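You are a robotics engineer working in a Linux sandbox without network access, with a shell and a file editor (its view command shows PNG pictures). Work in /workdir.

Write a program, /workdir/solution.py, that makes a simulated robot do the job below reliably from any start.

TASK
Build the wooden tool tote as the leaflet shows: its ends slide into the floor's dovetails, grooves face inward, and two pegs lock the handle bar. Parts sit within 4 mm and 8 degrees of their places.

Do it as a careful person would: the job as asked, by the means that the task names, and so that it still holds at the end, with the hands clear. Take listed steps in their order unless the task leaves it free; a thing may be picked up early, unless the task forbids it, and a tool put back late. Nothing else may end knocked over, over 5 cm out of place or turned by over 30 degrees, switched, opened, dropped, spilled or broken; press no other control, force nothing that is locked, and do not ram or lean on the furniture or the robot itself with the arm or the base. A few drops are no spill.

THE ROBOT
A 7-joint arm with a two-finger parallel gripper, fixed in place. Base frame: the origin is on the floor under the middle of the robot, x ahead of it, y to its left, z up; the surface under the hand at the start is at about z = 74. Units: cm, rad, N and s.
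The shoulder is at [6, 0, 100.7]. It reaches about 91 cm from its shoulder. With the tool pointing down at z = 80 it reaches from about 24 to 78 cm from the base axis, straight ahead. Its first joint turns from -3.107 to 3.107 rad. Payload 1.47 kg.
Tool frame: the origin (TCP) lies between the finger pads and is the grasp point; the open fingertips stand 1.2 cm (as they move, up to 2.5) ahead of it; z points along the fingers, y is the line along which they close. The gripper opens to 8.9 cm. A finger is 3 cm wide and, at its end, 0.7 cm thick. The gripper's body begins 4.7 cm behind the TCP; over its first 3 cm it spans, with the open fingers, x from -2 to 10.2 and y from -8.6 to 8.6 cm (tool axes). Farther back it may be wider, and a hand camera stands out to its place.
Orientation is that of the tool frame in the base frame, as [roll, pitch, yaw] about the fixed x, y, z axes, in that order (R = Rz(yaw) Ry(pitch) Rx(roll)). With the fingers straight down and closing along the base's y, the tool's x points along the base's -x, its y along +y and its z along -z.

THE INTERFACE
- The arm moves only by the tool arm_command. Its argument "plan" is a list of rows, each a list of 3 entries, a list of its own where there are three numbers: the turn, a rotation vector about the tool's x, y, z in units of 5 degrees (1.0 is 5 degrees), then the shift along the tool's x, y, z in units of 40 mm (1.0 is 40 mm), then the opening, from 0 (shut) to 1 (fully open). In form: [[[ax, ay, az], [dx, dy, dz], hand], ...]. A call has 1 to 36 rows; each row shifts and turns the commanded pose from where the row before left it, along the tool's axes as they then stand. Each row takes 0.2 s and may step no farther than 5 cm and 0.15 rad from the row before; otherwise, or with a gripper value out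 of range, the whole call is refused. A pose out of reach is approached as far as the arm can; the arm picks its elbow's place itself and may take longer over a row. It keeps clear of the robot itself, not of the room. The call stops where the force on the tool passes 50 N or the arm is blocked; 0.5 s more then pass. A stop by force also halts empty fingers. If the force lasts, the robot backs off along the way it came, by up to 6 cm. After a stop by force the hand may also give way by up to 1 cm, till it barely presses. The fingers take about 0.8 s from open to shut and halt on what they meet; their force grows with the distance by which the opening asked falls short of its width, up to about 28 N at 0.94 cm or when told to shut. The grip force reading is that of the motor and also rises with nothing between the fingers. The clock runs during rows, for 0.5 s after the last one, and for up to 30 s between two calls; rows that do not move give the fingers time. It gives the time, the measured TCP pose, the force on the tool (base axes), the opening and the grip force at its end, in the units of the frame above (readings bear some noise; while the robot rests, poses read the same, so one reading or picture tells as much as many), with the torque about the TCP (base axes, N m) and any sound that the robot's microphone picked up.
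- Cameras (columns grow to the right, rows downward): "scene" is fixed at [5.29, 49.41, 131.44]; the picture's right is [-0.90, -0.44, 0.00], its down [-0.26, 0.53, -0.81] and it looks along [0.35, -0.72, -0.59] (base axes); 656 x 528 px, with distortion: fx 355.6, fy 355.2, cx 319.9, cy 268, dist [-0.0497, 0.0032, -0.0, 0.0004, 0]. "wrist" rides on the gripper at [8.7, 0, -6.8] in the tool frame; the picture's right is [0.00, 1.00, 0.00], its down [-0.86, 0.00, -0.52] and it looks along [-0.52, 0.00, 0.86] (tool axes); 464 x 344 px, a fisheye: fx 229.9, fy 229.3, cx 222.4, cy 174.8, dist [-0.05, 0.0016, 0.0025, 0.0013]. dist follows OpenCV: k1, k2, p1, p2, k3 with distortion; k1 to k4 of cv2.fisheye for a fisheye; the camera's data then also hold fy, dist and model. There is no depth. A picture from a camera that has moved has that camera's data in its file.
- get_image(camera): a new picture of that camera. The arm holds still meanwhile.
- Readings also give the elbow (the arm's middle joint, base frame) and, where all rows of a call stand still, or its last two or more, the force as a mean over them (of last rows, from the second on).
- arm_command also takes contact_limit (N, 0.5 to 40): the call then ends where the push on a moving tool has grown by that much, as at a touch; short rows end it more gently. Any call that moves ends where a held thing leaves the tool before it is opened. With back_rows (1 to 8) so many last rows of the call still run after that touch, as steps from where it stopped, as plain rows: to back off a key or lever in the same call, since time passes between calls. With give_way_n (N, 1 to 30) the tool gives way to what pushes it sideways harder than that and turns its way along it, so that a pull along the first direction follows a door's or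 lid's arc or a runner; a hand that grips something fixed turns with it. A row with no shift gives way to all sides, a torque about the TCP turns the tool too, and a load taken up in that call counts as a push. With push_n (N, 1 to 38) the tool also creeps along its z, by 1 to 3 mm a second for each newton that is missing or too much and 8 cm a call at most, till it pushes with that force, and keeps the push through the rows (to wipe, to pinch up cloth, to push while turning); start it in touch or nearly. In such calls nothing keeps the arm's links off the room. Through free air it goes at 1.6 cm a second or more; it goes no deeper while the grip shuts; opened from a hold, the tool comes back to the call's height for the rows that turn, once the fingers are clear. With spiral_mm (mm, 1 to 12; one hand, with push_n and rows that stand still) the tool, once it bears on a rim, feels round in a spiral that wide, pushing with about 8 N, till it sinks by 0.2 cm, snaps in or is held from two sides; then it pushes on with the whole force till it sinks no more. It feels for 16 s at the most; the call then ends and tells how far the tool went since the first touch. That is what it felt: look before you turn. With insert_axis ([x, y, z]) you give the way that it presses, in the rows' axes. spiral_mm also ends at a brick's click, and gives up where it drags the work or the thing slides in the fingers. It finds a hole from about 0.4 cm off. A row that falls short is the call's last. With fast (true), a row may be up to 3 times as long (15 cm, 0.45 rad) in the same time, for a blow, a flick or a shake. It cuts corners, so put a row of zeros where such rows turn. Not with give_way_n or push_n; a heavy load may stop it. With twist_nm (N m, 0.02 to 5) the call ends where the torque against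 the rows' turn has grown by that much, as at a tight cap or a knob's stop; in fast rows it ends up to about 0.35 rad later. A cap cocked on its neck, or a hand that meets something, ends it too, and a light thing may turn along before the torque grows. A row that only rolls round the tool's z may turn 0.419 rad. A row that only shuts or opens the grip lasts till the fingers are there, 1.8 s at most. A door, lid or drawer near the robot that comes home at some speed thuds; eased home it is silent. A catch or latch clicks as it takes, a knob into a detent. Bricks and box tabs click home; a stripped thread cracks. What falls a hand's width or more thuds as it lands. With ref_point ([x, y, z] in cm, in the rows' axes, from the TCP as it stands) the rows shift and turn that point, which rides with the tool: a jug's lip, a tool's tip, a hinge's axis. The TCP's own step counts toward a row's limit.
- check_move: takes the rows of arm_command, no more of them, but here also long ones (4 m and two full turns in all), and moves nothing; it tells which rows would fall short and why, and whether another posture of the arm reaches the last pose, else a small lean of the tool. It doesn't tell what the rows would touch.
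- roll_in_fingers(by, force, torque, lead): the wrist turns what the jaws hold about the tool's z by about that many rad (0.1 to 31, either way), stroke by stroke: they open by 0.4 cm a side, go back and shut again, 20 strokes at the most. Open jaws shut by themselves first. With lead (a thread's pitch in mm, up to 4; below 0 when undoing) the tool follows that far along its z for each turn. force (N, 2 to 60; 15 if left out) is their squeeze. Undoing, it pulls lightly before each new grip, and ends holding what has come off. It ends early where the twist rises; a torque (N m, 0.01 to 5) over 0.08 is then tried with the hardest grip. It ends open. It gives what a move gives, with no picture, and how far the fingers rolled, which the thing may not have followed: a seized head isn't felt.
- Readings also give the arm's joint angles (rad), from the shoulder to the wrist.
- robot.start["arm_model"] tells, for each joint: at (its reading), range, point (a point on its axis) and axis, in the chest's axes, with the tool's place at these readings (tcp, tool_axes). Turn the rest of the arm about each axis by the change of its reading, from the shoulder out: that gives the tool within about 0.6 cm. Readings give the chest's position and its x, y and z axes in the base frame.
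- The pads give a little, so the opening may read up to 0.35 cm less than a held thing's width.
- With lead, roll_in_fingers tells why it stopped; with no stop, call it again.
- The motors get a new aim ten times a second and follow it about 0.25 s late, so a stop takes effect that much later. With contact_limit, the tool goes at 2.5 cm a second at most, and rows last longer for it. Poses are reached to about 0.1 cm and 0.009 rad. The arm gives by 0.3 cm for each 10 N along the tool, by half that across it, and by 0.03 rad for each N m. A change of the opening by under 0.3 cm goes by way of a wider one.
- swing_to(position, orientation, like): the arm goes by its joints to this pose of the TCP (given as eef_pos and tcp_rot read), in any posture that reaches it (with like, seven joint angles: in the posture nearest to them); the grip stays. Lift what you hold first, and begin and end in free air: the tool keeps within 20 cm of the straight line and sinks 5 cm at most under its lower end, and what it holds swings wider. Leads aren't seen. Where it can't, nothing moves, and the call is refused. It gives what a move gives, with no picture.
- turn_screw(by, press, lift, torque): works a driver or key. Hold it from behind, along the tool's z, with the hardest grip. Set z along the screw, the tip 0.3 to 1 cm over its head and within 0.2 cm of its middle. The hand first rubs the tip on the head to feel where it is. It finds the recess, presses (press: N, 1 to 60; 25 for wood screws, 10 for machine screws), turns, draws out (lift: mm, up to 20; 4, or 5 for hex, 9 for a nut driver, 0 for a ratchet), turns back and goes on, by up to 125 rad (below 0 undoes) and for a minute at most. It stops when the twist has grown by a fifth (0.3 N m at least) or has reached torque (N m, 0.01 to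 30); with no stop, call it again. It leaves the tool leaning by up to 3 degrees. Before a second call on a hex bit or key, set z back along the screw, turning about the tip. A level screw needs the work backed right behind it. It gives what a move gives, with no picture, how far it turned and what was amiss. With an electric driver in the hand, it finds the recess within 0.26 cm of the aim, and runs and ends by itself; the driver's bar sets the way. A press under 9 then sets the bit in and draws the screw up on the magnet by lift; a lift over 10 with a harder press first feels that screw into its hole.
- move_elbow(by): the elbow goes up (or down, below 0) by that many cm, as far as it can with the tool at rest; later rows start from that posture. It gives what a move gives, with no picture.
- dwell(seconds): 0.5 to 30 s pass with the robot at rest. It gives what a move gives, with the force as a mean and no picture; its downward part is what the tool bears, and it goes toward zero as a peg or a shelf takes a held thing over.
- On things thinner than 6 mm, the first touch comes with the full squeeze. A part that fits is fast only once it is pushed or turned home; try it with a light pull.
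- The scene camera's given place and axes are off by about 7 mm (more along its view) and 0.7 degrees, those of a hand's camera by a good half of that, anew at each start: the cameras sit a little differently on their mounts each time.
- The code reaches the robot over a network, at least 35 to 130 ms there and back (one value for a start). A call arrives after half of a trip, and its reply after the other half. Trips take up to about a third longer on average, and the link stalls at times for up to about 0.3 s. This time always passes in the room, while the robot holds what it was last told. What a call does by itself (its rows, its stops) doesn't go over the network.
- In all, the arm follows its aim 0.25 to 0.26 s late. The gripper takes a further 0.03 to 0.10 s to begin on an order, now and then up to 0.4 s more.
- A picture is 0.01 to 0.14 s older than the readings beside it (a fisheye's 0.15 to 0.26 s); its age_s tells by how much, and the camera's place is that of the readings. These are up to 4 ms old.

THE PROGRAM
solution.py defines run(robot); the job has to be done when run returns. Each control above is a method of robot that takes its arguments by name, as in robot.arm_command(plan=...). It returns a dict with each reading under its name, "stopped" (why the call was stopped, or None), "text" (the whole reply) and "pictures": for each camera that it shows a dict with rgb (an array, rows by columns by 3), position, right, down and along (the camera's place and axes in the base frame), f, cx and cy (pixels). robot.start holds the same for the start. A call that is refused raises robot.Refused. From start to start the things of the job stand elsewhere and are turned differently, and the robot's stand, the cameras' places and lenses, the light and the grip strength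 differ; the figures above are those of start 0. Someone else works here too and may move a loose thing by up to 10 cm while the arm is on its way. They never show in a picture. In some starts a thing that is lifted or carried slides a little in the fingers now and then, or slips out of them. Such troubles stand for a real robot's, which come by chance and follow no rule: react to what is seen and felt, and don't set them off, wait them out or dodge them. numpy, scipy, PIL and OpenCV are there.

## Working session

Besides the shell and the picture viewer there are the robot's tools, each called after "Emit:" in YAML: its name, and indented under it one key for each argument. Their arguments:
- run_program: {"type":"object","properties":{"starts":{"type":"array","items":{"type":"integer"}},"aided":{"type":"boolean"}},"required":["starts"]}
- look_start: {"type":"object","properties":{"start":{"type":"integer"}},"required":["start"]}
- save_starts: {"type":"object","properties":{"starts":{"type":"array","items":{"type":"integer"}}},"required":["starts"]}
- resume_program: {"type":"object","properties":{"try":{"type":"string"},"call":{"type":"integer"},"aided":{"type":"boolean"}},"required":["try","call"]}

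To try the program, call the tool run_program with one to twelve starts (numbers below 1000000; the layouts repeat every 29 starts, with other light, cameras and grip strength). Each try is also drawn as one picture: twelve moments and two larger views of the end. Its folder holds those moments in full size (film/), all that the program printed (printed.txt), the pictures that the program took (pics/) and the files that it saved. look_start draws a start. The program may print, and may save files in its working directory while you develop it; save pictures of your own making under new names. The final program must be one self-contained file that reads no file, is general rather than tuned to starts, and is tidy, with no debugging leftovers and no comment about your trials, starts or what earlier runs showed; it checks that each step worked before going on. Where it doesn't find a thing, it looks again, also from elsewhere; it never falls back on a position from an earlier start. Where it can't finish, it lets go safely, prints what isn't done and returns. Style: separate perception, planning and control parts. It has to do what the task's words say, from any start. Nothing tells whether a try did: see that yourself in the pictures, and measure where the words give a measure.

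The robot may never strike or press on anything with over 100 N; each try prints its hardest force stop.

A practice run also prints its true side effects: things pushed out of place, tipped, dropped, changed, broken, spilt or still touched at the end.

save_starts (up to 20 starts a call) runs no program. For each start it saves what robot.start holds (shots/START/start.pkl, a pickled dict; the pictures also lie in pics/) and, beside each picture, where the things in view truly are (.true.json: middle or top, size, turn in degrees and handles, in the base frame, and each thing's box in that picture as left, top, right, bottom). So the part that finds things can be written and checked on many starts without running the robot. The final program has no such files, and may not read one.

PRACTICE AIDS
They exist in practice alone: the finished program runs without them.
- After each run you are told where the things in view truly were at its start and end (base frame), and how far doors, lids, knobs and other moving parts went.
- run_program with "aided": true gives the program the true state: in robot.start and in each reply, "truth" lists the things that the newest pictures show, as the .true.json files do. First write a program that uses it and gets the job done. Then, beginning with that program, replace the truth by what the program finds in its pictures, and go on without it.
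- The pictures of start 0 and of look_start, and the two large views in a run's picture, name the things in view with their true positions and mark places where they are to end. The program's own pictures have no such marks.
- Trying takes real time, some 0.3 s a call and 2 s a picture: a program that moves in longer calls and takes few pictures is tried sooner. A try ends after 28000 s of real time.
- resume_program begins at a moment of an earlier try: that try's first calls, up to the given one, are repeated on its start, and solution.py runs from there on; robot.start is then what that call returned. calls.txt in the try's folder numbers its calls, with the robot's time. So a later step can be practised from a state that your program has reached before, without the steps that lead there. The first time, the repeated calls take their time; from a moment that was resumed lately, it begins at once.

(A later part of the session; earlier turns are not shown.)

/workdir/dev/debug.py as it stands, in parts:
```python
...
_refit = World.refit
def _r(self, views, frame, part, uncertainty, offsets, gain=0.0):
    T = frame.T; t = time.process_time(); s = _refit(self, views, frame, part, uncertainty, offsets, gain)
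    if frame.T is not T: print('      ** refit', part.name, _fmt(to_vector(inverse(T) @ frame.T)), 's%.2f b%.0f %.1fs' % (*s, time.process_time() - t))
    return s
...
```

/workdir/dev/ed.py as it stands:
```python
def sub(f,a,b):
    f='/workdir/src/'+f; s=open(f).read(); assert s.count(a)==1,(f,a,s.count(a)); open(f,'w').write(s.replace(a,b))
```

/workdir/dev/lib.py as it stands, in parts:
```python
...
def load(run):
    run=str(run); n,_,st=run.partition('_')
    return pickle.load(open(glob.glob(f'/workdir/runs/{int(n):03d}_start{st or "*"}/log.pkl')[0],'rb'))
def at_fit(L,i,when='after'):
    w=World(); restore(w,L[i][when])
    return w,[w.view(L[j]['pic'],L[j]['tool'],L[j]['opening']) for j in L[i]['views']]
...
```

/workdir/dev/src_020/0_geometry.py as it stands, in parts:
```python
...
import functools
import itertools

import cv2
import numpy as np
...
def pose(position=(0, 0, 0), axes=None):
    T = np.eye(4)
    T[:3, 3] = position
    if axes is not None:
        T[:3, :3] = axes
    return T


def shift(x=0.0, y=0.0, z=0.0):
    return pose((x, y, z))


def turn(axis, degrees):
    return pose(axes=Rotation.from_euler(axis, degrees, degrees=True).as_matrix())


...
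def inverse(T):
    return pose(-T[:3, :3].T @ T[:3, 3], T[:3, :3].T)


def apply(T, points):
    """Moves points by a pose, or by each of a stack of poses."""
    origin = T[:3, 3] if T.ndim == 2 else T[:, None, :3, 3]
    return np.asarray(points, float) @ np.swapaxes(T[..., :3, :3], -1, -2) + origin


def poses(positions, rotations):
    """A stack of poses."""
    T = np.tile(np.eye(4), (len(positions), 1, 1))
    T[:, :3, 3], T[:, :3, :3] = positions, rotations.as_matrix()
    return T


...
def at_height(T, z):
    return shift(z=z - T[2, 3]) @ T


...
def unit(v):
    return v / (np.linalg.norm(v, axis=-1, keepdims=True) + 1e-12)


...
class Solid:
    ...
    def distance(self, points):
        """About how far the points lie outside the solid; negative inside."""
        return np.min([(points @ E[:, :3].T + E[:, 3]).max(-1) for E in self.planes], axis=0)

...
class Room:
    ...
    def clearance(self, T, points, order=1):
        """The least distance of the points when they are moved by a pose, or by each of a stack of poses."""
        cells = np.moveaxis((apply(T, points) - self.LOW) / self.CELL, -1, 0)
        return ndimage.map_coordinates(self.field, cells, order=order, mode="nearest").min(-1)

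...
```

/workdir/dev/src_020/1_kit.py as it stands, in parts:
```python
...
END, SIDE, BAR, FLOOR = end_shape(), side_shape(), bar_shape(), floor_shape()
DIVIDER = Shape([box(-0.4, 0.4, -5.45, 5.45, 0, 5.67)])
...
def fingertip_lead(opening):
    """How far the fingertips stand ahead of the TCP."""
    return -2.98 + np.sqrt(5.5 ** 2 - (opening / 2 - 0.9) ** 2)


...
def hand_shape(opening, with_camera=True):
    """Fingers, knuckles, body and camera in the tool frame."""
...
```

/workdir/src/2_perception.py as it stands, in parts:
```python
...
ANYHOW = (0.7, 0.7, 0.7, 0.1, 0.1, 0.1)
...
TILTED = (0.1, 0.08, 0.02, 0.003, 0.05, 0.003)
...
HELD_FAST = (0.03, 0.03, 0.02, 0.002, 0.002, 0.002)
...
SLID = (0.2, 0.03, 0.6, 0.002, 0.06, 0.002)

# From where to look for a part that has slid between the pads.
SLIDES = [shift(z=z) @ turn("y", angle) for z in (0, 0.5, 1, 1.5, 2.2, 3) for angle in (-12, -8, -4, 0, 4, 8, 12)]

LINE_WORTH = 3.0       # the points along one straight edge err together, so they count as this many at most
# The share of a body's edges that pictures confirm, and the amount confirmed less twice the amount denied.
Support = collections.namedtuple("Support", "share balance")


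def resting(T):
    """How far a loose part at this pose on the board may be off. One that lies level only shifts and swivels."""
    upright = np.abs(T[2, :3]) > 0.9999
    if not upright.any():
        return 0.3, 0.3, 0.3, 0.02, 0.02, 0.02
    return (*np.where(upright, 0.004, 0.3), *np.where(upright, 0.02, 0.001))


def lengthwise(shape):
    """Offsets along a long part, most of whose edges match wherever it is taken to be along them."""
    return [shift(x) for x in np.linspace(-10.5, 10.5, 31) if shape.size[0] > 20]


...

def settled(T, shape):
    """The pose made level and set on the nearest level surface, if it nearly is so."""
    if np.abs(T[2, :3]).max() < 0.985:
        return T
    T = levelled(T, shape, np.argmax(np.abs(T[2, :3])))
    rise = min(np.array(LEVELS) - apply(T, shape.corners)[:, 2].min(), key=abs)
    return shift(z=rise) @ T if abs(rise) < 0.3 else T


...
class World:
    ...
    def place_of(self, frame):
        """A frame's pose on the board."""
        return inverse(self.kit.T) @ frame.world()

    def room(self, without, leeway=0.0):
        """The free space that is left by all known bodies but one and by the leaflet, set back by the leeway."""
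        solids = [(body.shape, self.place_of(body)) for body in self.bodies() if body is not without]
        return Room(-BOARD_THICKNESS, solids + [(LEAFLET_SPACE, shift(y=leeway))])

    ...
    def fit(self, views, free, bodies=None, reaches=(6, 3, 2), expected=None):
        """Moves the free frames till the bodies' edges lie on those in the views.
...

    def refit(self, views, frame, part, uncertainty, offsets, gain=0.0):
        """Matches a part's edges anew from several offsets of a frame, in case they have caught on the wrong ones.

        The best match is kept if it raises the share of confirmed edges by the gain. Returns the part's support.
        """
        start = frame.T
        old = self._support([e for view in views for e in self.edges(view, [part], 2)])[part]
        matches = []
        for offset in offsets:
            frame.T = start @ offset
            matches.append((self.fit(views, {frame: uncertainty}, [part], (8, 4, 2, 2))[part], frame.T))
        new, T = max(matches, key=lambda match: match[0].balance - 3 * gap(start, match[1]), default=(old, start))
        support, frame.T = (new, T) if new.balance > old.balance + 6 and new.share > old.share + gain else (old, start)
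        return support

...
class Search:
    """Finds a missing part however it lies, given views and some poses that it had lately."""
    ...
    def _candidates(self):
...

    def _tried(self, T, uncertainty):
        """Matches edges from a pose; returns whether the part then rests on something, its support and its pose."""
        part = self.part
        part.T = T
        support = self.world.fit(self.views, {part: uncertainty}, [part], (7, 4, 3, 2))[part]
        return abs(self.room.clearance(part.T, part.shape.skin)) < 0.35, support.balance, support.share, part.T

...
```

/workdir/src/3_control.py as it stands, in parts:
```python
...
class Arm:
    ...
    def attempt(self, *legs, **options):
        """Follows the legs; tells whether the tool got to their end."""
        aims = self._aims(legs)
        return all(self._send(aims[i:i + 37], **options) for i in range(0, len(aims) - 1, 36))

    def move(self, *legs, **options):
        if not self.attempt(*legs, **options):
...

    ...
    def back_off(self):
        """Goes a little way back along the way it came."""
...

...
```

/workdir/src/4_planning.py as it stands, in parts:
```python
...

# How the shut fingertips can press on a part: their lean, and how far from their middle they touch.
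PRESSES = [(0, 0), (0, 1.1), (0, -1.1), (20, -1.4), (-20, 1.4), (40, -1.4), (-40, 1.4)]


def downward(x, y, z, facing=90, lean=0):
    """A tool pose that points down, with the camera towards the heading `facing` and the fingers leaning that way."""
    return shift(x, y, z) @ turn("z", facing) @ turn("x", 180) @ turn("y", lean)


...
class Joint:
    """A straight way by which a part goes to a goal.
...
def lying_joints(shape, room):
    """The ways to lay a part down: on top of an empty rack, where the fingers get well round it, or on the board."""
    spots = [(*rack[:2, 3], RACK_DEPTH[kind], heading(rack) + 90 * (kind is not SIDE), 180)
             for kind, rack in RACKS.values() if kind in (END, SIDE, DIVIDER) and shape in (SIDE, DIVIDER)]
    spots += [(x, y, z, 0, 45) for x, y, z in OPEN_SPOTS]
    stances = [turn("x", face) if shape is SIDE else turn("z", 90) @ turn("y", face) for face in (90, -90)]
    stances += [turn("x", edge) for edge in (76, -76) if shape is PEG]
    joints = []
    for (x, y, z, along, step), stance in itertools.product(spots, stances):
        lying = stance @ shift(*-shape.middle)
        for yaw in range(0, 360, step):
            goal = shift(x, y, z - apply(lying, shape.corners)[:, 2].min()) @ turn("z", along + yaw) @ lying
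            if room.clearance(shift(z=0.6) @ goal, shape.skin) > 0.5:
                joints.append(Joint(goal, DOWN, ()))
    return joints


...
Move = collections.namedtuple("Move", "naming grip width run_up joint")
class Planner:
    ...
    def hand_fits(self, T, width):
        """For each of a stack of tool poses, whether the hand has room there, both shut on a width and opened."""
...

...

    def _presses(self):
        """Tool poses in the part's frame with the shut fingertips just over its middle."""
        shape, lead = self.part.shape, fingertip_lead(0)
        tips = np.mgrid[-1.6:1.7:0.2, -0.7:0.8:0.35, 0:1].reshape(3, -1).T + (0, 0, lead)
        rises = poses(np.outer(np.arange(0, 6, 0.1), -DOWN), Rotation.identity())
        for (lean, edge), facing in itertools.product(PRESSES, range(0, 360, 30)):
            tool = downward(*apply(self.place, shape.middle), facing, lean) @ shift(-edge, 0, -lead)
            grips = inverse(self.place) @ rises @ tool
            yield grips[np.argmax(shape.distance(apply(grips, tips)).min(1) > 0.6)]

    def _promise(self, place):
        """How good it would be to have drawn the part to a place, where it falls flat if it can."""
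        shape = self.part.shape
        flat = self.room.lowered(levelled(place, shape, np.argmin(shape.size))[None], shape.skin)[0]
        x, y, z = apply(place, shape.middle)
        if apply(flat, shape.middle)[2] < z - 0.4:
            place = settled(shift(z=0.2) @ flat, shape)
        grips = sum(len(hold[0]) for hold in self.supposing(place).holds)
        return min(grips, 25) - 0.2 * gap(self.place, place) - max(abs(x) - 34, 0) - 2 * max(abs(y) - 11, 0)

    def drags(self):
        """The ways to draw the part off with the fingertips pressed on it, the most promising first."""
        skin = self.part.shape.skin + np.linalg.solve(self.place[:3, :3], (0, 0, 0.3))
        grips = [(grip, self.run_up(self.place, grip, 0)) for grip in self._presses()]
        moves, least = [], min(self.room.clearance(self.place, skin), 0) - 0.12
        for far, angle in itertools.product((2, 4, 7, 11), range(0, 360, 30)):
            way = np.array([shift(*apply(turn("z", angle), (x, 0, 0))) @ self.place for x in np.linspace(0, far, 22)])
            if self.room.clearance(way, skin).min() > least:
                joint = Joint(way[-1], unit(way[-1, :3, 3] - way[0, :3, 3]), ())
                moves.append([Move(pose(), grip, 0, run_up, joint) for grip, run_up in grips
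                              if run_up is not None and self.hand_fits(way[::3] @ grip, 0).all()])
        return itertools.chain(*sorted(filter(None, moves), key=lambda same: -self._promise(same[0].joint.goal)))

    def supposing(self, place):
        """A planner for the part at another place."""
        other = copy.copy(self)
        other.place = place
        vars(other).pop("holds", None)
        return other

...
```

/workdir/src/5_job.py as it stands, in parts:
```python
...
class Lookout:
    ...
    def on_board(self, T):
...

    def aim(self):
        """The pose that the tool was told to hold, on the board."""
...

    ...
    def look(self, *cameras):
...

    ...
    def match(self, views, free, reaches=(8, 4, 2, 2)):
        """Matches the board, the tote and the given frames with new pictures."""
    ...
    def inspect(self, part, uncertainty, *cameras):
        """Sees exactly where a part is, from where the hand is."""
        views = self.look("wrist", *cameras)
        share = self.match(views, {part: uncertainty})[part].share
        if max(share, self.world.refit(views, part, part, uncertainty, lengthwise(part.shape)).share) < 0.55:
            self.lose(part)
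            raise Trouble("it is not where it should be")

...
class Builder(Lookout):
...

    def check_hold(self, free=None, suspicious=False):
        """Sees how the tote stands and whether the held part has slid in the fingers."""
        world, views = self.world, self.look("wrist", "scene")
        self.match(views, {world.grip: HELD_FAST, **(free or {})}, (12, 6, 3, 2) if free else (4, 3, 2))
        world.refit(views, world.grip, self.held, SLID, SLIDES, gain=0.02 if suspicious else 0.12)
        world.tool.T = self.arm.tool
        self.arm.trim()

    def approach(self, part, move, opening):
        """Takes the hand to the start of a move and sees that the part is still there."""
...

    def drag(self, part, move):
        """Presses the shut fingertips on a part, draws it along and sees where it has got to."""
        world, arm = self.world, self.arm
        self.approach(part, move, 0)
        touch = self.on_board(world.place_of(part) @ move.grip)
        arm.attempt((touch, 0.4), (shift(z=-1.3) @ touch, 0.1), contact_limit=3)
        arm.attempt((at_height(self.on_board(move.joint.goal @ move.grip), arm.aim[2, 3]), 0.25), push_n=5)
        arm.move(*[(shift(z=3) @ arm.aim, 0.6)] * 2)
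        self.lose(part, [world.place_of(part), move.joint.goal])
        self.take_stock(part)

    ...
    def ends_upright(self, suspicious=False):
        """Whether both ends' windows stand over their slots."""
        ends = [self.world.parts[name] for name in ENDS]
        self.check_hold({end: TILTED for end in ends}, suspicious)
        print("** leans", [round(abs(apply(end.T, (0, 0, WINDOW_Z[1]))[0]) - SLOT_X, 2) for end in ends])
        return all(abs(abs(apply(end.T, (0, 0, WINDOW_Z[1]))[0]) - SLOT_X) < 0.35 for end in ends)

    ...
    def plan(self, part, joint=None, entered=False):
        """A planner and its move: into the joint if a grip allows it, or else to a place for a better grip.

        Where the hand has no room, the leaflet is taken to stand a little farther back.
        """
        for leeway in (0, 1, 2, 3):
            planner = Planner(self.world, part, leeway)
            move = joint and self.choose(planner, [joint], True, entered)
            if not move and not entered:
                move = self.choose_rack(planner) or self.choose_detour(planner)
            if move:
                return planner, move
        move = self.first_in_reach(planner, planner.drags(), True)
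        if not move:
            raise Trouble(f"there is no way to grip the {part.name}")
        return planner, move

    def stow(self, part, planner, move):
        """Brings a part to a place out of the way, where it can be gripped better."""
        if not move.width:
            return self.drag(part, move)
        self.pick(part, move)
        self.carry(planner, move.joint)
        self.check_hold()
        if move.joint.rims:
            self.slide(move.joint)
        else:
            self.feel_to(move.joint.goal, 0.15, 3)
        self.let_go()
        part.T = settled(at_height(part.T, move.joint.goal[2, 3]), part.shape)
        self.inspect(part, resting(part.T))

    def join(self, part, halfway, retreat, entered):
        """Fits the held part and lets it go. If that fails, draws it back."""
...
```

```bash
cd /workdir/dev; cp -r ../src src_021; cat > e22.py <<'E'
from ed import sub
import re
# ---- perception
sub('2_perception.py','''# From where to look for a part that has slid between the pads.
SLIDES = [shift(z=z) @ turn("y", angle) for z in (0, 0.5, 1, 1.5, 2.2, 3) for angle in (-12, -8, -4, 0, 4, 8, 12)]
''','''# From where to look for a part that has slid between the pads, and for an end that has been tilted.
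SLIDES = [shift(z=z) @ turn("y", angle) for z in (0, 0.5, 1, 1.5, 2.2, 3) for angle in (-12, -8, -4, 0, 4, 8, 12)]
TILTS = [turn("y", angle) for angle in np.linspace(-9, 9, 13)]
''')
sub('2_perception.py','''def lengthwise(shape):
    """Offsets along a long part, most of whose edges match wherever it is taken to be along them."""
    return [shift(x) for x in np.linspace(-10.5, 10.5, 31) if shape.size[0] > 20]
''','''def lengthwise(part):
    """Poses along a long part, most of whose edges match wherever it is taken to be along them."""
    return [part.T @ shift(x) for x in np.linspace(-10.5, 10.5, 31) if part.shape.size[0] > 20]
''')
sub('2_perception.py','''def resting(T):
    """How far a loose part at this pose on the board may be off. One that lies level only shifts and swivels."""
    upright = np.abs(T[2, :3]) > 0.9999
    if not upright.any():
        return 0.3, 0.3, 0.3, 0.02, 0.02, 0.02
    return (*np.where(upright, 0.004, 0.3), *np.where(upright, 0.02, 0.001))
''','''def vertical_axes(T):
    return np.abs(T[2, :3]) > 0.9999


def resting(T):
    """How far a loose part at this pose on the board may be off. One that lies level only shifts and swivels."""
    upright = vertical_axes(T)
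    if not upright.any():
        return 0.3, 0.3, 0.3, 0.02, 0.02, 0.02
    return (*np.where(upright, 0.004, 0.3), *np.where(upright, 0.02, 0.001))
''')
sub('2_perception.py','''    if np.abs(T[2, :3]).max() < 0.985:
        return T
''','''    if np.abs(T[2, :3]).max() < 0.95:
        return T
''')
sub('2_perception.py','''    def refit(self, views, frame, part, uncertainty, offsets, gain=0.0):
        """Matches a part's edges anew from several offsets of a frame, in case they have caught on the wrong ones.
''','''    def refit(self, views, frame, part, uncertainty, starts, gain=0.0):
        """Matches a part's edges anew from several poses of a frame, in case they have caught on the wrong ones.
''')
sub('2_perception.py','''        for offset in offsets:
            frame.T = start @ offset
            matches.append((self.fit(views, {frame: uncertainty}, [part], (8, 4, 2, 2))[part], frame.T))
''','''        for frame.T, reaches in itertools.product(starts, ((8, 4, 2, 2), (3, 2))):
            matches.append((self.fit(views, {frame: uncertainty}, [part], reaches)[part], frame.T))
''')
s=open('../src/2_perception.py').read()
i=s.index('    def _tried(self, T, uncertainty):')
s=s[:i]+'''    def _tried(self, T, uncertainty, reaches=(7, 4, 3, 2)):
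        """Matches the part's edges from a pose."""
        part = self.part
        part.T = T
        support = self.world.fit(self.views, {part: uncertainty}, [part], reaches)[part]
        return Finding(abs(self.room.clearance(part.T, part.shape.skin)) < 0.35, support.balance, support.share, part.T)

    def run(self, likely):
        """Tries the best candidates and the likely poses; keeps the best and tells whether it convinces.

        A level pose is preferred to a tilted one that the pictures do not support clearly better.
        """
        world, part, merit = self.world, self.part, operator.attrgetter("rests", "balance")
        part.parent = world.kit
        world.missing.discard(part)
        findings = sorted((self._tried(T, ANYHOW) for T in self._candidates() + likely), key=merit)
        part.T = findings[-1].T
        world.refit(self.views, part, part, ANYHOW, lengthwise(part))
        best = self._tried(part.T, ANYHOW)
        starts = [settled(finding.T, part.shape) for finding in (best, *findings[-8:])] + likely
        level = [self._tried(T, resting(T), reaches) for T in starts if vertical_axes(T).any()
                 for reaches in ((7, 4, 3, 2), (3, 2))]
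        best = max((finding for finding in level if finding.rests and finding.balance > 0.55 * best.balance
                    and (finding.share > best.share - 0.04 or finding.balance > best.balance - 4)), key=merit, default=best)
        part.T = best.T
        if not (best.rests and best.share > 0.7 and best.balance > 8):
            world.missing.add(part)
        return part not in world.missing
'''
s=s.replace('''Support = collections.namedtuple("Support", "share balance")
''','''Support = collections.namedtuple("Support", "share balance")

# A pose at which a part may lie, its support, and whether it would rest on something there.
Finding = collections.namedtuple("Finding", "rests balance share T")
''')
open('../src/2_perception.py','w').write(s)
sub('0_geometry.py','import itertools\n','import itertools\nimport operator\n')
# ---- job
sub('5_job.py','''        views = self.look("wrist", *cameras)
        share = self.match(views, {part: uncertainty})[part].share
        if max(share, self.world.refit(views, part, part, uncertainty, lengthwise(part.shape)).share) < 0.55:
''','''        views, expected = self.look("wrist", *cameras), part.T
        share = self.match(views, {part: uncertainty})[part].share
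        if max(share, self.world.refit(views, part, part, uncertainty, [expected] + lengthwise(part)).share) < 0.55:
''')
sub('5_job.py','''    def check_hold(self, free=None, suspicious=False):
        """Sees how the tote stands and whether the held part has slid in the fingers."""
        world, views = self.world, self.look("wrist", "scene")
        self.match(views, {world.grip: HELD_FAST, **(free or {})}, (12, 6, 3, 2) if free else (4, 3, 2))
        world.refit(views, world.grip, self.held, SLID, SLIDES, gain=0.02 if suspicious else 0.12)
        world.tool.T = self.arm.tool
''','''    def check_hold(self, suspicious=False, tippy=()):
        """Sees how the tote stands, whether the held part has slid in the fingers and the tippy ones have tilted."""
        world, views = self.world, self.look("wrist", "scene")
        self.match(views, {world.grip: HELD_FAST, **{part: TILTED for part in tippy}}, (4, 3, 2))
        for part in tippy:
            world.refit(views, part, part, TILTED, [part.T @ tilt for tilt in TILTS])
        slides = [world.grip.T @ slide for slide in SLIDES]
        world.refit(views, world.grip, self.held, SLID, slides, gain=0.02 if suspicious else 0.12)
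        world.tool.T = self.arm.tool
''')
sub('5_job.py','self.check_hold({end: TILTED for end in ends}, suspicious)','self.check_hold(suspicious, ends)')
sub('5_job.py','''    def drag(self, part, move):
        """Presses the shut fingertips on a part, draws it along and sees where it has got to."""
        world, arm = self.world, self.arm
        self.approach(part, move, 0)
        touch = self.on_board(world.place_of(part) @ move.grip)
        arm.attempt((touch, 0.4), (shift(z=-1.3) @ touch, 0.1), contact_limit=3)
        arm.attempt((at_height(self.on_board(move.joint.goal @ move.grip), arm.aim[2, 3]), 0.25), push_n=5)
        arm.move(*[(shift(z=3) @ arm.aim, 0.6)] * 2)
''','''    def push(self, part, move):
        """Sets the shut fingertips behind a part, pushes it along and sees where it has got to."""
        world, arm = self.world, self.arm
        self.approach(part, move, 0)
        arm.attempt((self.on_board(world.place_of(part) @ move.grip), 0.3), contact_limit=3)
        arm.attempt((at_height(self.on_board(move.joint.goal @ move.grip), arm.aim[2, 3]), 0.3), contact_limit=6)
        arm.back_off()
        arm.move(*[(shift(z=3) @ arm.aim, 0.6)] * 2)
''')
sub('5_job.py','planner.drags()','planner.pushes()')
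sub('5_job.py','return self.drag(part, move)','return self.push(part, move)')
# ---- planning
sub('4_planning.py','''
# How the shut fingertips can press on a part: their lean, and how far from their middle they touch.
PRESSES = [(0, 0), (0, 1.1), (0, -1.1), (20, -1.4), (-20, 1.4), (40, -1.4), (-40, 1.4)]
''','')
s=open('../src/4_planning.py').read()
i=s.index('    def _presses(self):'); j=s.index('    def _promise(self, place):')
s=s[:i]+'''    def _behind(self, way):
        """Tool poses in the part's frame from which the shut fingertips push it along a direction, the best first."""
        shape, lead, ahead = self.part.shape, fingertip_lead(0), np.degrees(np.arctan2(way[1], way[0]))
        x, y, _ = apply(self.place, shape.middle)
        heights = apply(self.place, shape.corners)[:, 2]
        backs = poses(np.outer(np.arange(0, 20, 0.2), -way), Rotation.identity())
        tips = hand_shape(0).skin[hand_shape(0).skin[:, 2] > -1]
        for lean, facing, z in itertools.product((0, 20, -20, 40, -40), (90, 270, 0, 180), (0.35, 0.8, 1.5)):
            lowest = (1.6 * np.sign(lean), 0, -lead)
            grips = inverse(self.place) @ backs @ downward(x, y, heights.min() + z, ahead + facing, lean) @ shift(*lowest)
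            apart = shape.distance(apply(grips, tips)).min(1)
            if apart.min() < -0.15 and apart[-1] > 0.4:
                yield grips[np.flatnonzero(apart < 0.4)[-1] + 1]

'''+s[j:]
i=s.index('    def drags(self):'); j=s.index('    def supposing(self, place):')
s=s[:i]+'''    def pushes(self):
        """The ways to push the part off with the shut fingertips, the most promising first."""
        skin = self.part.shape.skin + np.linalg.solve(self.place[:3, :3], (0, 0, 0.3))
        ways, least = [], min(self.room.clearance(self.place, skin), 0) - 0.12
        for far, angle in itertools.product((2.5, 4.5, 7, 11), range(0, 360, 30)):
            way = np.array([shift(*apply(turn("z", angle), (x, 0, 0))) @ self.place for x in np.linspace(0, far, 22)])
            if self.room.clearance(way, skin).min() > least:
                ways.append(way)
        for way in sorted(ways, key=lambda way: -self._promise(way[-1])):
            joint = Joint(way[-1], unit(way[-1, :3, 3] - way[0, :3, 3]), ())
            for grip in self._behind(joint.way):
                run_up = self.run_up(self.place, grip, 0) if self.hand_fits(way[::3] @ grip, 0).all() else None
                if run_up is not None:
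                    yield Move(pose(), grip, 0, run_up, joint)

'''+s[j:]
s=s.replace('to have drawn the part to a place','to have pushed the part to a place')
open('../src/4_planning.py','w').write(s)
sub('4_planning.py','''    stances = [turn("x", face) if shape is SIDE else turn("z", 90) @ turn("y", face) for face in (90, -90)]
''','''    stances = [turn("x", face) if shape in (SIDE, BAR) else turn("z", 90) @ turn("y", face) for face in (90, -90)]
''')
E
python3 e22.py; sed -i 's/def _r(self, views, frame, part, uncertainty, offsets, gain=0.0):/def _r(self, views, frame, part, uncertainty, offsets, gain=0.0):/' debug.py; grep -n "refit\|lengthwise" ../src/*.py; python3 - <<'E'
from lib import *
for lean in (20,-20):
    T=downward(0,0,0,0,lean)@shift(1.6*np.sign(lean),0,-fingertip_lead(0)); print(lean,apply(T,hand_shape(0).corners)[:,2].min())
E
```

```text
../src/2_perception.py:42:def lengthwise(part):
../src/2_perception.py:285:    def refit(self, views, frame, part, uncertainty, starts, gain=0.0):
../src/2_perception.py:493:        world.refit(self.views, part, part, ANYHOW, lengthwise(part))
../src/5_job.py:56:        if max(share, self.world.refit(views, part, part, uncertainty, [expected] + lengthwise(part)).share) < 0.55:
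../src/5_job.py:176:            world.refit(views, part, part, TILTED, [part.T @ tilt for tilt in TILTS])
../src/5_job.py:178:        world.refit(views, world.grip, self.held, SLID, slides, gain=0.02 if suspicious else 0.12)
20 0.0
-20 0.0
```

```bash
cd /workdir/dev; cat > e22b.py <<'E'
from ed import sub
sub('2_perception.py','''def settled(T, shape):
    """The pose made level and set on the nearest level surface, if it nearly is so."""
    if np.abs(T[2, :3]).max() < 0.95:
''','''def settled(T, shape, degrees=10):
    """The pose made level and set on the nearest level surface, if it is so within the angle."""
    if np.abs(T[2, :3]).max() < np.cos(np.radians(degrees)):
''')
sub('2_perception.py','''        for frame.T, reaches in itertools.product(starts, ((8, 4, 2, 2), (3, 2))):
''','''        for T, reaches in itertools.product(starts, ((8, 4, 2, 2), (3, 2))):
            frame.T = T
''')
sub('2_perception.py','''        starts = [settled(finding.T, part.shape) for finding in (best, *findings[-8:])] + likely
''','''        starts = [settled(T, part.shape, 20) for T in [finding.T for finding in (best, *findings[-8:])] + likely]
''')
E
python3 e22b.py; cat > t_resrch.py <<'E'
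import os; os.environ['OMP_NUM_THREADS']=os.environ['OPENBLAS_NUM_THREADS']='1'
from lib import *
import sys, multiprocessing as mp
def one(run):
    L=pickle.load(open(run,'rb')); out=[]
    for i,e in enumerate(L):
        if 'trail' not in e or (len(sys.argv)>2 and str(i) not in sys.argv[2].split(',')): continue
        w,V=at_fit(L,i,'before'); p=w.parts[e['part']]; t=time.time()
        ok=Search(w,p,V,e['trail']).run(e['likely']); old=e['after']['fr'][p.name][0]
        s=w.fit(V,{w.grip:HELD_FAST},[p],(2,))[p]
        out.append('%s #%d %s %s %s up %s s%.2f b%.0f | old %s up %s %.0fs'%(run.split('/')[-2],i,p.name,ok,apply(p.T,p.shape.middle).round(2),p.T[2,:3].round(2),*s,apply(old,p.shape.middle).round(2),old[2,:3].round(2),time.time()-t))
    return out
if __name__=='__main__':
    with mp.Pool(2) as pool:
        for o in pool.imap(one,sorted(glob.glob('/workdir/runs/%s/log.pkl'%sys.argv[1]))):
            if o: print('\n'.join(o),flush=True)
E
time python3 t_resrch.py '0[12][0189]_*' 2>&1 | tail -40
```

```text
018_start12 #21 handle bar True [ -0.89 -13.34   1.  ] up [-0.  0.  1.] s0.97 b687 | old [ -0.89 -13.34   1.  ] up [-0.  0.  1.] 35s
018_start16 #21 handle bar True [10.63 14.8   1.  ] up [-0. -0. -1.] s0.95 b370 | old [10.63 14.8   1.  ] up [ 0. -0.  1.] 30s
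018_start4 #100 third divider True [-5.48 -0.01  4.64] up [ 0. -0. -1.] s0.97 b164 | old [-5.48 -0.    4.64] up [-0. -0.  1.] 12s
019_start16 #21 handle bar True [10.62 14.82  1.  ] up [-0. -0. -1.] s0.95 b373 | old [10.62 14.82  1.01] up [-0.   -0.01 -1.  ] 31s
019_start19 #21 handle bar True [17.44 14.72  1.  ] up [0. 0. 1.] s0.95 b243 | old [17.42 14.72  0.98] up [-0.  0.  1.] 30s
019_start20 #21 handle bar True [ -0.9  -12.62   1.  ] up [-0.  0.  1.] s0.96 b697 | old [  0.64 -12.32   1.  ] up [0. 0. 1.] 38s
019_start20 #158 handle bar True [ 9.47 -0.04 12.45] up [0.22 0.   0.98] s0.96 b291 | old [ 9.48 -0.03 12.43] up [0.22 0.01 0.98] 15s
020_start10 #28 first end True [-19.95  -6.89   7.25] up [-0. -0.  1.] s0.92 b195 | old [-19.95  -6.89   7.25] up [-0. -0.  1.] 11s
020_start10 #69 second side True [ 26.26 -12.52   3.6 ] up [ 0. -0.  1.] s0.86 b140 | old [ 26.24 -12.8    3.67] up [-0.01 -0.09  1.  ] 16s
020_start10 #104 second divider True [-0.03  0.21  4.64] up [0. 0. 1.] s0.97 b164 | old [-0.03 -0.01  4.64] up [ 0. -0.  1.] 13s
020_start10 #162 first peg True [15.81  5.11  2.49] up [-0. -0.  1.] s0.89 b29 | old [15.81  5.11  2.49] up [0. 0. 1.] 15s
021_start10 #40 second end True [-19.93  -7.34   7.25] up [0. 0. 1.] s0.94 b216 | old [-19.93  -7.34   7.25] up [0. 0. 1.] 12s
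021_start10 #127 handle bar True [ 0.24 11.69  2.2 ] up [0. 0. 1.] s0.97 b241 | old [ 0.31 11.91  2.11] up [ 0.02 -0.22  0.98] 17s
021_start10 #134 handle bar True [ 0.21 11.72  2.2 ] up [ 0. -0.  1.] s0.95 b186 | old [ 0.21 11.91  2.11] up [-0.    0.18  0.98] 16s
021_start10 #141 handle bar True [ 0.21 11.77  2.2 ] up [-0. -0. -1.] s0.95 b181 | old [ 0.18 12.02  1.99] up [0.01 0.98 0.22] 19s
021_start10 #148 handle bar True [ 0.21 11.83  2.2 ] up [-0.  0.  1.] s0.96 b198 | old [ 0.24 12.05  2.1 ] up [ 0.01  0.22 -0.98] 19s
021_start10 #155 handle bar True [ 0.26 11.94  2.2 ] up [-0.  0. -1.] s0.96 b189 | old [ 0.27 12.13  2.07] up [-0.    0.2   0.98] 18s
021_start10 #162 handle bar True [ 0.24 11.92  2.2 ] up [ 0.  0. -1.] s0.97 b194 | old [ 0.25 12.11  2.16] up [-0.    0.2  -0.98] 15s
021_start10 #169 handle bar True [ 0.26 11.95  2.2 ] up [ 0. -0.  1.] s0.97 b203 | old [ 0.28 12.16  2.05] up [ 0.01  0.19 -0.98] 16s
021_start10 #176 handle bar True [ 0.27 12.    2.2 ] up [ 0.  0. -1.] s0.97 b201 | old [ 0.28 12.2   2.1 ] up [ 0.    0.19 -0.98] 17s
021_start10 #182 handle bar True [40.12 13.82  1.  ] up [ 0. -0.  1.] s0.86 b109 | old [40.14 13.94  0.58] up [-0.06 -0.01 -1.  ] 12s
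021_start10 #188 handle bar True [40.18 13.8   1.  ] up [-0. -1.  0.] s0.93 b125 | old [39.98 13.97  0.58] up [-0.05 -1.    0.01] 12s
021_start10 #193 handle bar True [40.08 13.89  0.84] up [-0.08 -1.    0.  ] s0.97 b263 | old [40.08 13.89  0.84] up [-0.08 -1.    0.  ] 23s
021_start15 #61 second side True [ 26.21 -12.49   3.6 ] up [ 0. -0.  1.] s0.89 b165 | old [ 26.22 -12.8    3.59] up [ 0.   -0.09  1.  ] 16s
real	5m16.458s
user	7m29.413s
sys	0m5.416s
```

```bash
cd /workdir/dev; timeout 570 python3 fall_eval.py 'first divider,handle,first peg' 1
```

```text
first divider   ok 27/40 (leeway 2) 4s {'J': 9, 'DDLRJ': 1, 'DLRJ': 1, 'RJ': 7, 'LRJ': 2, 'E': 6, '': 1} FAIL 6 9 10 11 14 22DDD 23DD 26 28DD 29 30 31 34
handle bar      ok 40/40 (leeway 0) 2s {'JE': 40} FAIL 
first peg       ok 36/40 (leeway 3) 5s {'J': 11, 'DLRJ': 2, 'LJ': 12, 'LRJ': 6, 'RJ': 4, 'DRJ': 1} FAIL 29 31 32 34
```

```bash
cd /workdir/dev; python3 - <<'E'
from lib import *
D=pickle.load(open('falls.pkl','rb'))
for k in (6,9,10,11,14,22,23,26,28,29,30,31,34):
    l,a,T=D['first divider'][k]; print(k,l,'from',apply(a,DIVIDER.middle).round(0),'to',apply(T,DIVIDER.middle).round(1),'up',T[2,:3].round(2),'hd %.0f'%np.degrees(np.arctan2(T[1,1],T[0,1])))
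E
```

```text
6 5 from [-22.  10.  15.] to [-18.    9.9   0.4] up [-1. -0. -0.] hd 96
9 5 from [-11.  10.  15.] to [-0.8 21.  -0.8] up [ 1. -0. -0.] hd -145
10 5 from [-8. 10. 15.] to [-3.  24.2 -0.8] up [-1.  0. -0.] hd -110
11 5 from [-8. 10. 13.] to [-0.9 21.1 -0.8] up [-1.  0. -0.] hd -153
14 5 from [-0.  4. 13.] to [-4.9 -0.1  2.2] up [ 1. -0. -0.] hd 170
22 4 from [-22.   8.   7.] to [-18.7   8.4   1.3] up [-0.95  0.   -0.32] hd 91
23 4 from [-22.   8.   9.] to [-25.9   8.3   1.3] up [ 0.94  0.   -0.34] hd 89
26 4 from [-22.  10.  15.] to [-19.   26.7  -0.8] up [ 1. -0. -0.] hd -95
28 4 from [-15.  10.  15.] to [-18.2   8.4   0.4] up [ 1. -0. -0.] hd 93
29 4 from [-12.  10.  15.] to [-10.1  25.2  -0.8] up [-1.  0. -0.] hd -87
30 4 from [-8. 10. 15.] to [-2.4 24.  -0.8] up [ 1. -0. -0.] hd -136
31 4 from [-8. 10. 13.] to [-11.6  26.2  -0.8] up [-1.  0. -0.] hd -75
34 4 from [-1.  5. 13.] to [ 4.8 -2.   5.4] up [-0.83  0.4   0.39] hd -31
```

```bash
cd /workdir/dev; python3 -c "
from ed import sub
sub('4_planning.py','0.7 * (outward','1.6 * (outward')"; python3 t_routes.py '[0,4,5,10]'
```

```text
first end      -20,-7,5 -20,0,5 8,0,5 8,0,4 12,-11,4  | 4
second end     -27,-7,5 -16,-7,5 -16,-7,4 -11,-11,4  | 4
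first side     27,-6,4 27,-6,7 27,10,7 6,9,8 6,9,12 0,6,12  | 2
first side     27,-6,4 27,-6,7 27,9,7 6,10,8 6,10,12 0,6,12  | 1
first side     27,-6,5 27,-6,8 27,10,8 6,9,8 6,9,12 0,6,12  | 1
second side    27,-12,4 6,-10,4 6,-10,12 0,-6,12  | 4
first divider  -23,9,4 -23,9,12 -23,10,12 -8,10,12 -8,10,10 6,0,10  | 1
first divider  -22,9,4 -22,9,12 -22,10,12 -8,10,12 -8,10,10 6,0,10  | 1
first divider  -23,8,4 -22,8,12 -22,10,12 -8,10,12 -8,10,10 6,0,10  | 1
first divider  -22,9,4 -22,9,12 -22,10,12 -8,10,12 -8,10,10 5,0,10  | 1
second divider -30,9,4 -30,9,6 -30,7,6 -16,7,6 -16,7,18 0,0,18 0,0,10  | 1
second divider -30,8,4 -24,8,4 -24,8,18 0,0,18 0,0,10  | 1
second divider -30,8,4 -30,8,5 -30,7,5 -16,7,5 -16,7,18 0,0,18 0,0,10  | 1
second divider -30,9,4 -30,9,5 -30,7,5 -16,7,5 -16,7,18 0,0,18 0,0,10  | 1
third divider  -34,-7,4 -34,-7,5 -34,-4,5 -16,-4,5 -16,-4,18 -5,0,18 -5,0,10  | 2
third divider  -33,-7,4 -33,-7,6 -33,-4,6 -16,-4,6 -16,-4,18 -5,0,18 -5,0,10  | 1
third divider  -34,-7,4 -34,-7,5 -34,-4,5 -16,-4,5 -16,-4,18 -6,0,18 -6,0,10  | 1
handle bar     0,12,4 29,12,4 29,12,12 29,0,12  | 2
handle bar     0,12,3 29,11,3 29,11,12 29,0,12  | 1
handle bar     0,12,4 0,12,12 29,7,12 29,0,12  | 1
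first peg      25,6,5 16,7,5 16,7,16 14,0,16  | 4
second peg     31,6,5 31,10,5 -16,10,5 -16,10,16 -14,0,16  | 2
second peg     31,6,5 31,-10,5 -16,-10,5 -16,-10,16 -14,0,16  | 1
second peg     31,6,5 31,10,5 -8,10,5 -8,10,17 -14,0,17 -14,0,16  | 1
455.099999999985 12.329766273498535
```

```bash
cd /workdir/dev; python3 -c "
from ed import sub
sub('4_planning.py','1.6 * (outward','0.7 * (outward')"; cat exp3.py | head -50; ./mk.sh
```

```text
def _build(self):
    self.survey(); w, arm = self.world, self.arm
    def chk(*poses):
        aims=[arm.aim]+[self.on_board(T) for T in poses]
        steps = [to_vector(inverse(a) @ b) for a, b in zip(aims, aims[1:])]
        r=self.robot.check_move(plan=[[(s[3:] / np.radians(5)).tolist(), (s[:3] / 4).tolist(), 0.5] for s in steps])
        print('** check', {k:v for k,v in r.items()})
    chk(downward(0,0,20))
    chk(downward(0,0,20,0),downward(0,0,20,-90),downward(0,0,20,-170),downward(0,60,20,-170),downward(0,0,20,-170))
    print('** ranges',[j['range'] for j in self.robot.start['arm_model']['joints']] if 'joints' in self.robot.start['arm_model'] else self.robot.start['arm_model'])
    def drop(name, grip, width, rise, way):
        part=w.parts[name]; self.pick(part, grip, width)
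        T=self.lift(self.place_of(part)[2,3]+rise)
        arm.move((self.tool_for(shift(*way)@T),2))
        A=self.tool_for(shift(*(np.array(way)*1.0+unit(np.array(way,float))*8))@T)
        w.tool.T=arm.tool; part.attach(w.kit); self.held=None; arm.prepare_opening(width+1.5); arm.attempt((A,2)); w.missing.add(part)
        c=part.T[:3,3]; V=[]
        for du,f in ((0,90),(12,150),(-12,30)):
            self.hover(downward(np.clip(c[0]+du,-26,26),np.clip(c[1],-8,4)-5,24,f,15)); V+=self.look('wrist')
        r=self.robot.get_image(camera='scene'); V.append(w.view(r['pictures']['scene'],arm.tool,arm.opening))
        self.match(V,{}); print('** drop',name,len(LOG)-1,[t for t in r.get('truth',[]) if name.split()[1] in str(t.get('name'))] if isinstance(r.get('truth'),list) else r.get('truth'))
    P=w.parts
    drop('first peg', downward(0,0,6,90),1.17,4,(-3,-4,0))
    drop('first divider', downward(0,-3,6,90,27),.8,3,(5,0,0))
    drop('first side', inverse(P['first side'].T)@downward(25,-6.3,6.6,0),1.0,8.5,(-14,3,0))
    drop('handle bar', downward(3,0,2,180),2,8,(0,-8,0))
    drop('first end', downward(0,0,11.5),1.2,3,(3,-2,0))
Builder.build=_build
```

Emit:
run_program:
  starts: [17,18,21,22]

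```text
start 17: the program ran to its end; ended at 825 s after 280 calls; force stops 0; side effects: none; picture: runs/022_start17/film.png
truly, at the start (base frame, cm): tote end middle [8.8, 58.3, 82.4], turned -45.0 degrees; tote side middle [38.2, 21.2, 78.8], turned -45.0 degrees; oak peg middle [49.9, 35.7, 78.1], turned -45.0 degrees; tote end middle [4.0, 63.1, 82.4], turned 135.0 degrees; tote side middle [42.6, 25.6, 78.8], turned 135.0 degrees; oak peg middle [54.1, 31.5, 78.1], turned -45.0 degrees; tote divider middle [-0.7, 67.9, 78.0], turned -45.0 degrees; tote divider middle [18.0, 71.1, 78.0], turned -45.0 degrees; tote divider middle [12.7, 76.4, 78.0], turned -45.0 degrees; oak handle bar middle [36.3, 57.5, 77.4], turned -45.0 degrees; tote floor middle [27.9, 49.1, 76.1], turned -45.0 degrees
truly, at the end (base frame, cm): tote end middle [36.2, 41.1, 83.4], turned -45.0 degrees; tote side middle [24.0, 45.2, 79.1], turned -45.0 degrees; oak peg middle [37.2, 40.2, 88.2], turned -44.0 degrees; tote end middle [19.8, 57.3, 83.4], turned 135.0 degrees; tote side middle [32.0, 53.3, 79.1], turned 135.0 degrees; oak peg middle [18.9, 58.2, 88.2], turned -47.0 degrees; tote divider middle [24.1, 53.1, 79.8], turned -45.0 degrees; tote divider middle [32.0, 45.3, 79.8], turned -45.0 degrees; tote divider middle [28.0, 49.3, 79.8], turned -45.0 degrees; oak handle bar middle [28.0, 49.2, 87.9], turned -45.0 degrees; tote floor middle [28.0, 49.2, 76.1], turned -45.0 degrees; tote board middle [27.9, 49.1, 75.8], turned -45.0 degrees; tote leaflet middle [46.3, 71.8, 87.3], turned -47.0 degrees
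Trouble with the second divider: it does not go in.
** search#85 second divider True mid [-22.469   8.289   2.835] up [ 0.  0. -1.] head 180 s0.94 b83  6s
The tote is built.

start 18: the program ran to its end; ended at 1152 s after 391 calls; force stops 0; side effects: none; picture: runs/022_start18/film.png
truly, at the start (base frame, cm): tote end middle [19.4, 40.7, 82.4], turned -45.0 degrees; tote side middle [48.8, 3.5, 78.8], turned -45.0 degrees; oak peg middle [60.5, 18.0, 78.1], turned -45.0 degrees; tote end middle [14.6, 45.5, 82.4], turned 135.0 degrees; tote side middle [53.2, 7.9, 78.8], turned 135.0 degrees; oak peg middle [64.7, 13.8, 78.1], turned -45.0 degrees; tote divider middle [9.9, 50.2, 78.0], turned -45.0 degrees; tote divider middle [28.6, 53.4, 78.0], turned -45.0 degrees; tote divider middle [23.3, 58.7, 78.0], turned -45.0 degrees; oak handle bar middle [46.9, 39.8, 77.4], turned -45.0 degrees; tote floor middle [38.5, 31.5, 76.1], turned -45.0 degrees; tote board middle [38.5, 31.5, 75.8], turned -45.0 degrees; tote leaflet middle [64.2, 45.8, 87.3], turned -43.0 degrees
truly, at the end (base frame, cm): tote end middle [46.7, 23.4, 83.4], turned -45.0 degrees; tote side middle [34.6, 27.6, 79.1], turned -45.0 degrees; oak peg middle [47.7, 22.5, 88.2], turned -44.0 degrees; tote end middle [30.5, 39.7, 83.4], turned 135.0 degrees; tote side middle [42.6, 35.6, 79.1], turned 135.0 degrees; oak peg middle [29.6, 40.5, 88.2], turned -45.0 degrees; tote divider middle [34.7, 35.5, 79.8], turned -45.0 degrees; tote divider middle [42.4, 27.7, 79.8], turned -45.0 degrees; tote divider middle [38.6, 31.6, 79.8], turned -45.0 degrees; oak handle bar middle [38.6, 31.5, 87.9], turned -45.0 degrees; tote floor middle [38.6, 31.5, 76.1],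 turned -45.0 degrees; tote board middle [38.5, 31.5, 75.8], turned -45.0 degrees; tote leaflet middle [64.2, 45.8, 87.3], turned -43.0 degrees
Trouble with the second side: it slipped in the fingers.
** search#61 second side True mid [ 12.449 -10.389   3.6  ] up [0. 0. 1.] head -0 s0.95 b205  14s
Trouble with the first peg: it slipped in the fingers.
** search#161 first peg False mid [12.478 -0.004 12.663] up [0. 0. 1.] head -0 s0.60 b1  9s
** search#166 first peg True mid [  8.429 -11.738   2.485] up [ 0. -0. -1.] head -134 s0.82 b31  21s
** search#173 first peg True mid [  6.127 -14.034   0.58 ] up [-1. -0.  0.] head 20 s0.89 b42  12s
The tote is built.

start 21: the program ran to its end; ended at 777 s after 275 calls; force stops 0; side effects: none; picture: runs/022_start21/film.png
truly, at the start (base frame, cm): tote end middle [12.4, 54.8, 82.4], turned -45.0 degrees; tote side middle [41.7, 17.7, 78.8], turned -45.0 degrees; oak peg middle [53.4, 32.2, 78.1], turned -45.0 degrees; tote end middle [7.6, 59.6, 82.4], turned 135.0 degrees; tote side middle [46.1, 22.1, 78.8], turned 135.0 degrees; oak peg middle [57.6, 27.9, 78.1], turned -45.0 degrees; tote divider middle [2.8, 64.3, 78.0], turned -45.0 degrees; tote divider middle [21.6, 67.5, 78.0], turned -45.0 degrees; tote divider middle [16.3, 72.8, 78.0], turned -45.0 degrees; oak handle bar middle [39.8, 54.0, 77.4], turned -45.0 degrees; tote floor middle [31.5, 45.6, 76.1], turned -45.0 degrees; tote board middle [31.5, 45.6, 75.8], turned -45.0 degrees; tote leaflet middle [49.4, 71.2, 87.3], turned -42.0 degrees
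truly, at the end (base frame, cm): tote end middle [39.6, 37.5, 83.4], turned -45.0 degrees; tote side middle [27.4, 41.7, 79.1], turned -45.0 degrees; oak peg middle [40.6, 36.6, 88.2], turned -45.0 degrees; tote end middle [23.3, 53.8, 83.4], turned 135.0 degrees; tote side middle [35.5, 49.7, 79.1], turned 135.0 degrees; oak peg middle [22.4, 54.7, 88.2], turned -47.0 degrees; tote divider middle [27.5, 49.5, 79.8], turned -45.0 degrees; tote divider middle [35.3, 41.8, 79.8], turned -45.0 degrees; tote divider middle [31.4, 45.7, 79.8], turned -45.0 degrees; oak handle bar middle [31.5, 45.7, 87.9], turned -45.0 degrees; tote floor middle [31.5, 45.7, 76.1], turned -45.0 degrees; tote board middle [31.5, 45.6, 75.8], turned -45.0 degrees; tote leaflet middle [49.4, 71.2, 87.3], turned -42.0 degrees
Trouble with the second peg: it slipped in the fingers.
** search#135 second peg True mid [12.769  9.299  2.485] up [-0.  0.  1.] head 1 s0.80 b18  12s
The tote is built.

start 22: the program ran to its end; ended at 735 s after 260 calls; force stops 0; side effects: none; picture: runs/022_start22/film.png
truly, at the start (base frame, cm): tote end middle [15.9, 44.2, 82.4], turned -45.0 degrees; tote side middle [45.3, 7.1, 78.8], turned -45.0 degrees; oak peg middle [56.9, 21.6, 78.1], turned -45.0 degrees; tote end middle [11.1, 49.0, 82.4], turned 135.0 degrees; tote side middle [49.6, 11.5, 78.8], turned 135.0 degrees; oak peg middle [61.2, 17.3, 78.1], turned -45.0 degrees; tote divider middle [6.4, 53.7, 78.0], turned -45.0 degrees; tote divider middle [25.1, 56.9, 78.0], turned -45.0 degrees; tote divider middle [19.8, 62.2, 78.0], turned -45.0 degrees; oak handle bar middle [43.3, 43.3, 77.4], turned -45.0 degrees; tote floor middle [35.0, 35.0, 76.1], turned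 -45.0 degrees; tote board middle [35.0, 35.0, 75.8], turned -45.0 degrees
truly, at the end (base frame, cm): tote end middle [43.2, 26.9, 83.4], turned -45.0 degrees; tote side middle [31.0, 31.2, 79.1], turned -45.0 degrees; oak peg middle [44.0, 26.0, 88.2], turned -45.0 degrees; tote end middle [26.9, 43.3, 83.4], turned 135.0 degrees; tote side middle [39.1, 39.2, 79.1], turned 135.0 degrees; oak peg middle [26.0, 44.3, 88.2], turned -45.0 degrees; tote divider middle [31.1, 39.0, 79.8], turned -45.0 degrees; tote divider middle [38.9, 31.2, 79.8], turned -45.0 degrees; tote divider middle [35.1, 35.1, 79.8], turned -45.0 degrees; oak handle bar middle [35.1, 35.1, 87.9], turned -45.0 degrees; tote floor middle [35.0, 35.1, 76.1], turned -45.0 degrees; tote board middle [35.0, 35.0, 75.8], turned -45.0 degrees; tote leaflet middle [55.8, 55.1, 87.3], turned -44.0 degrees
The tote is built.
```

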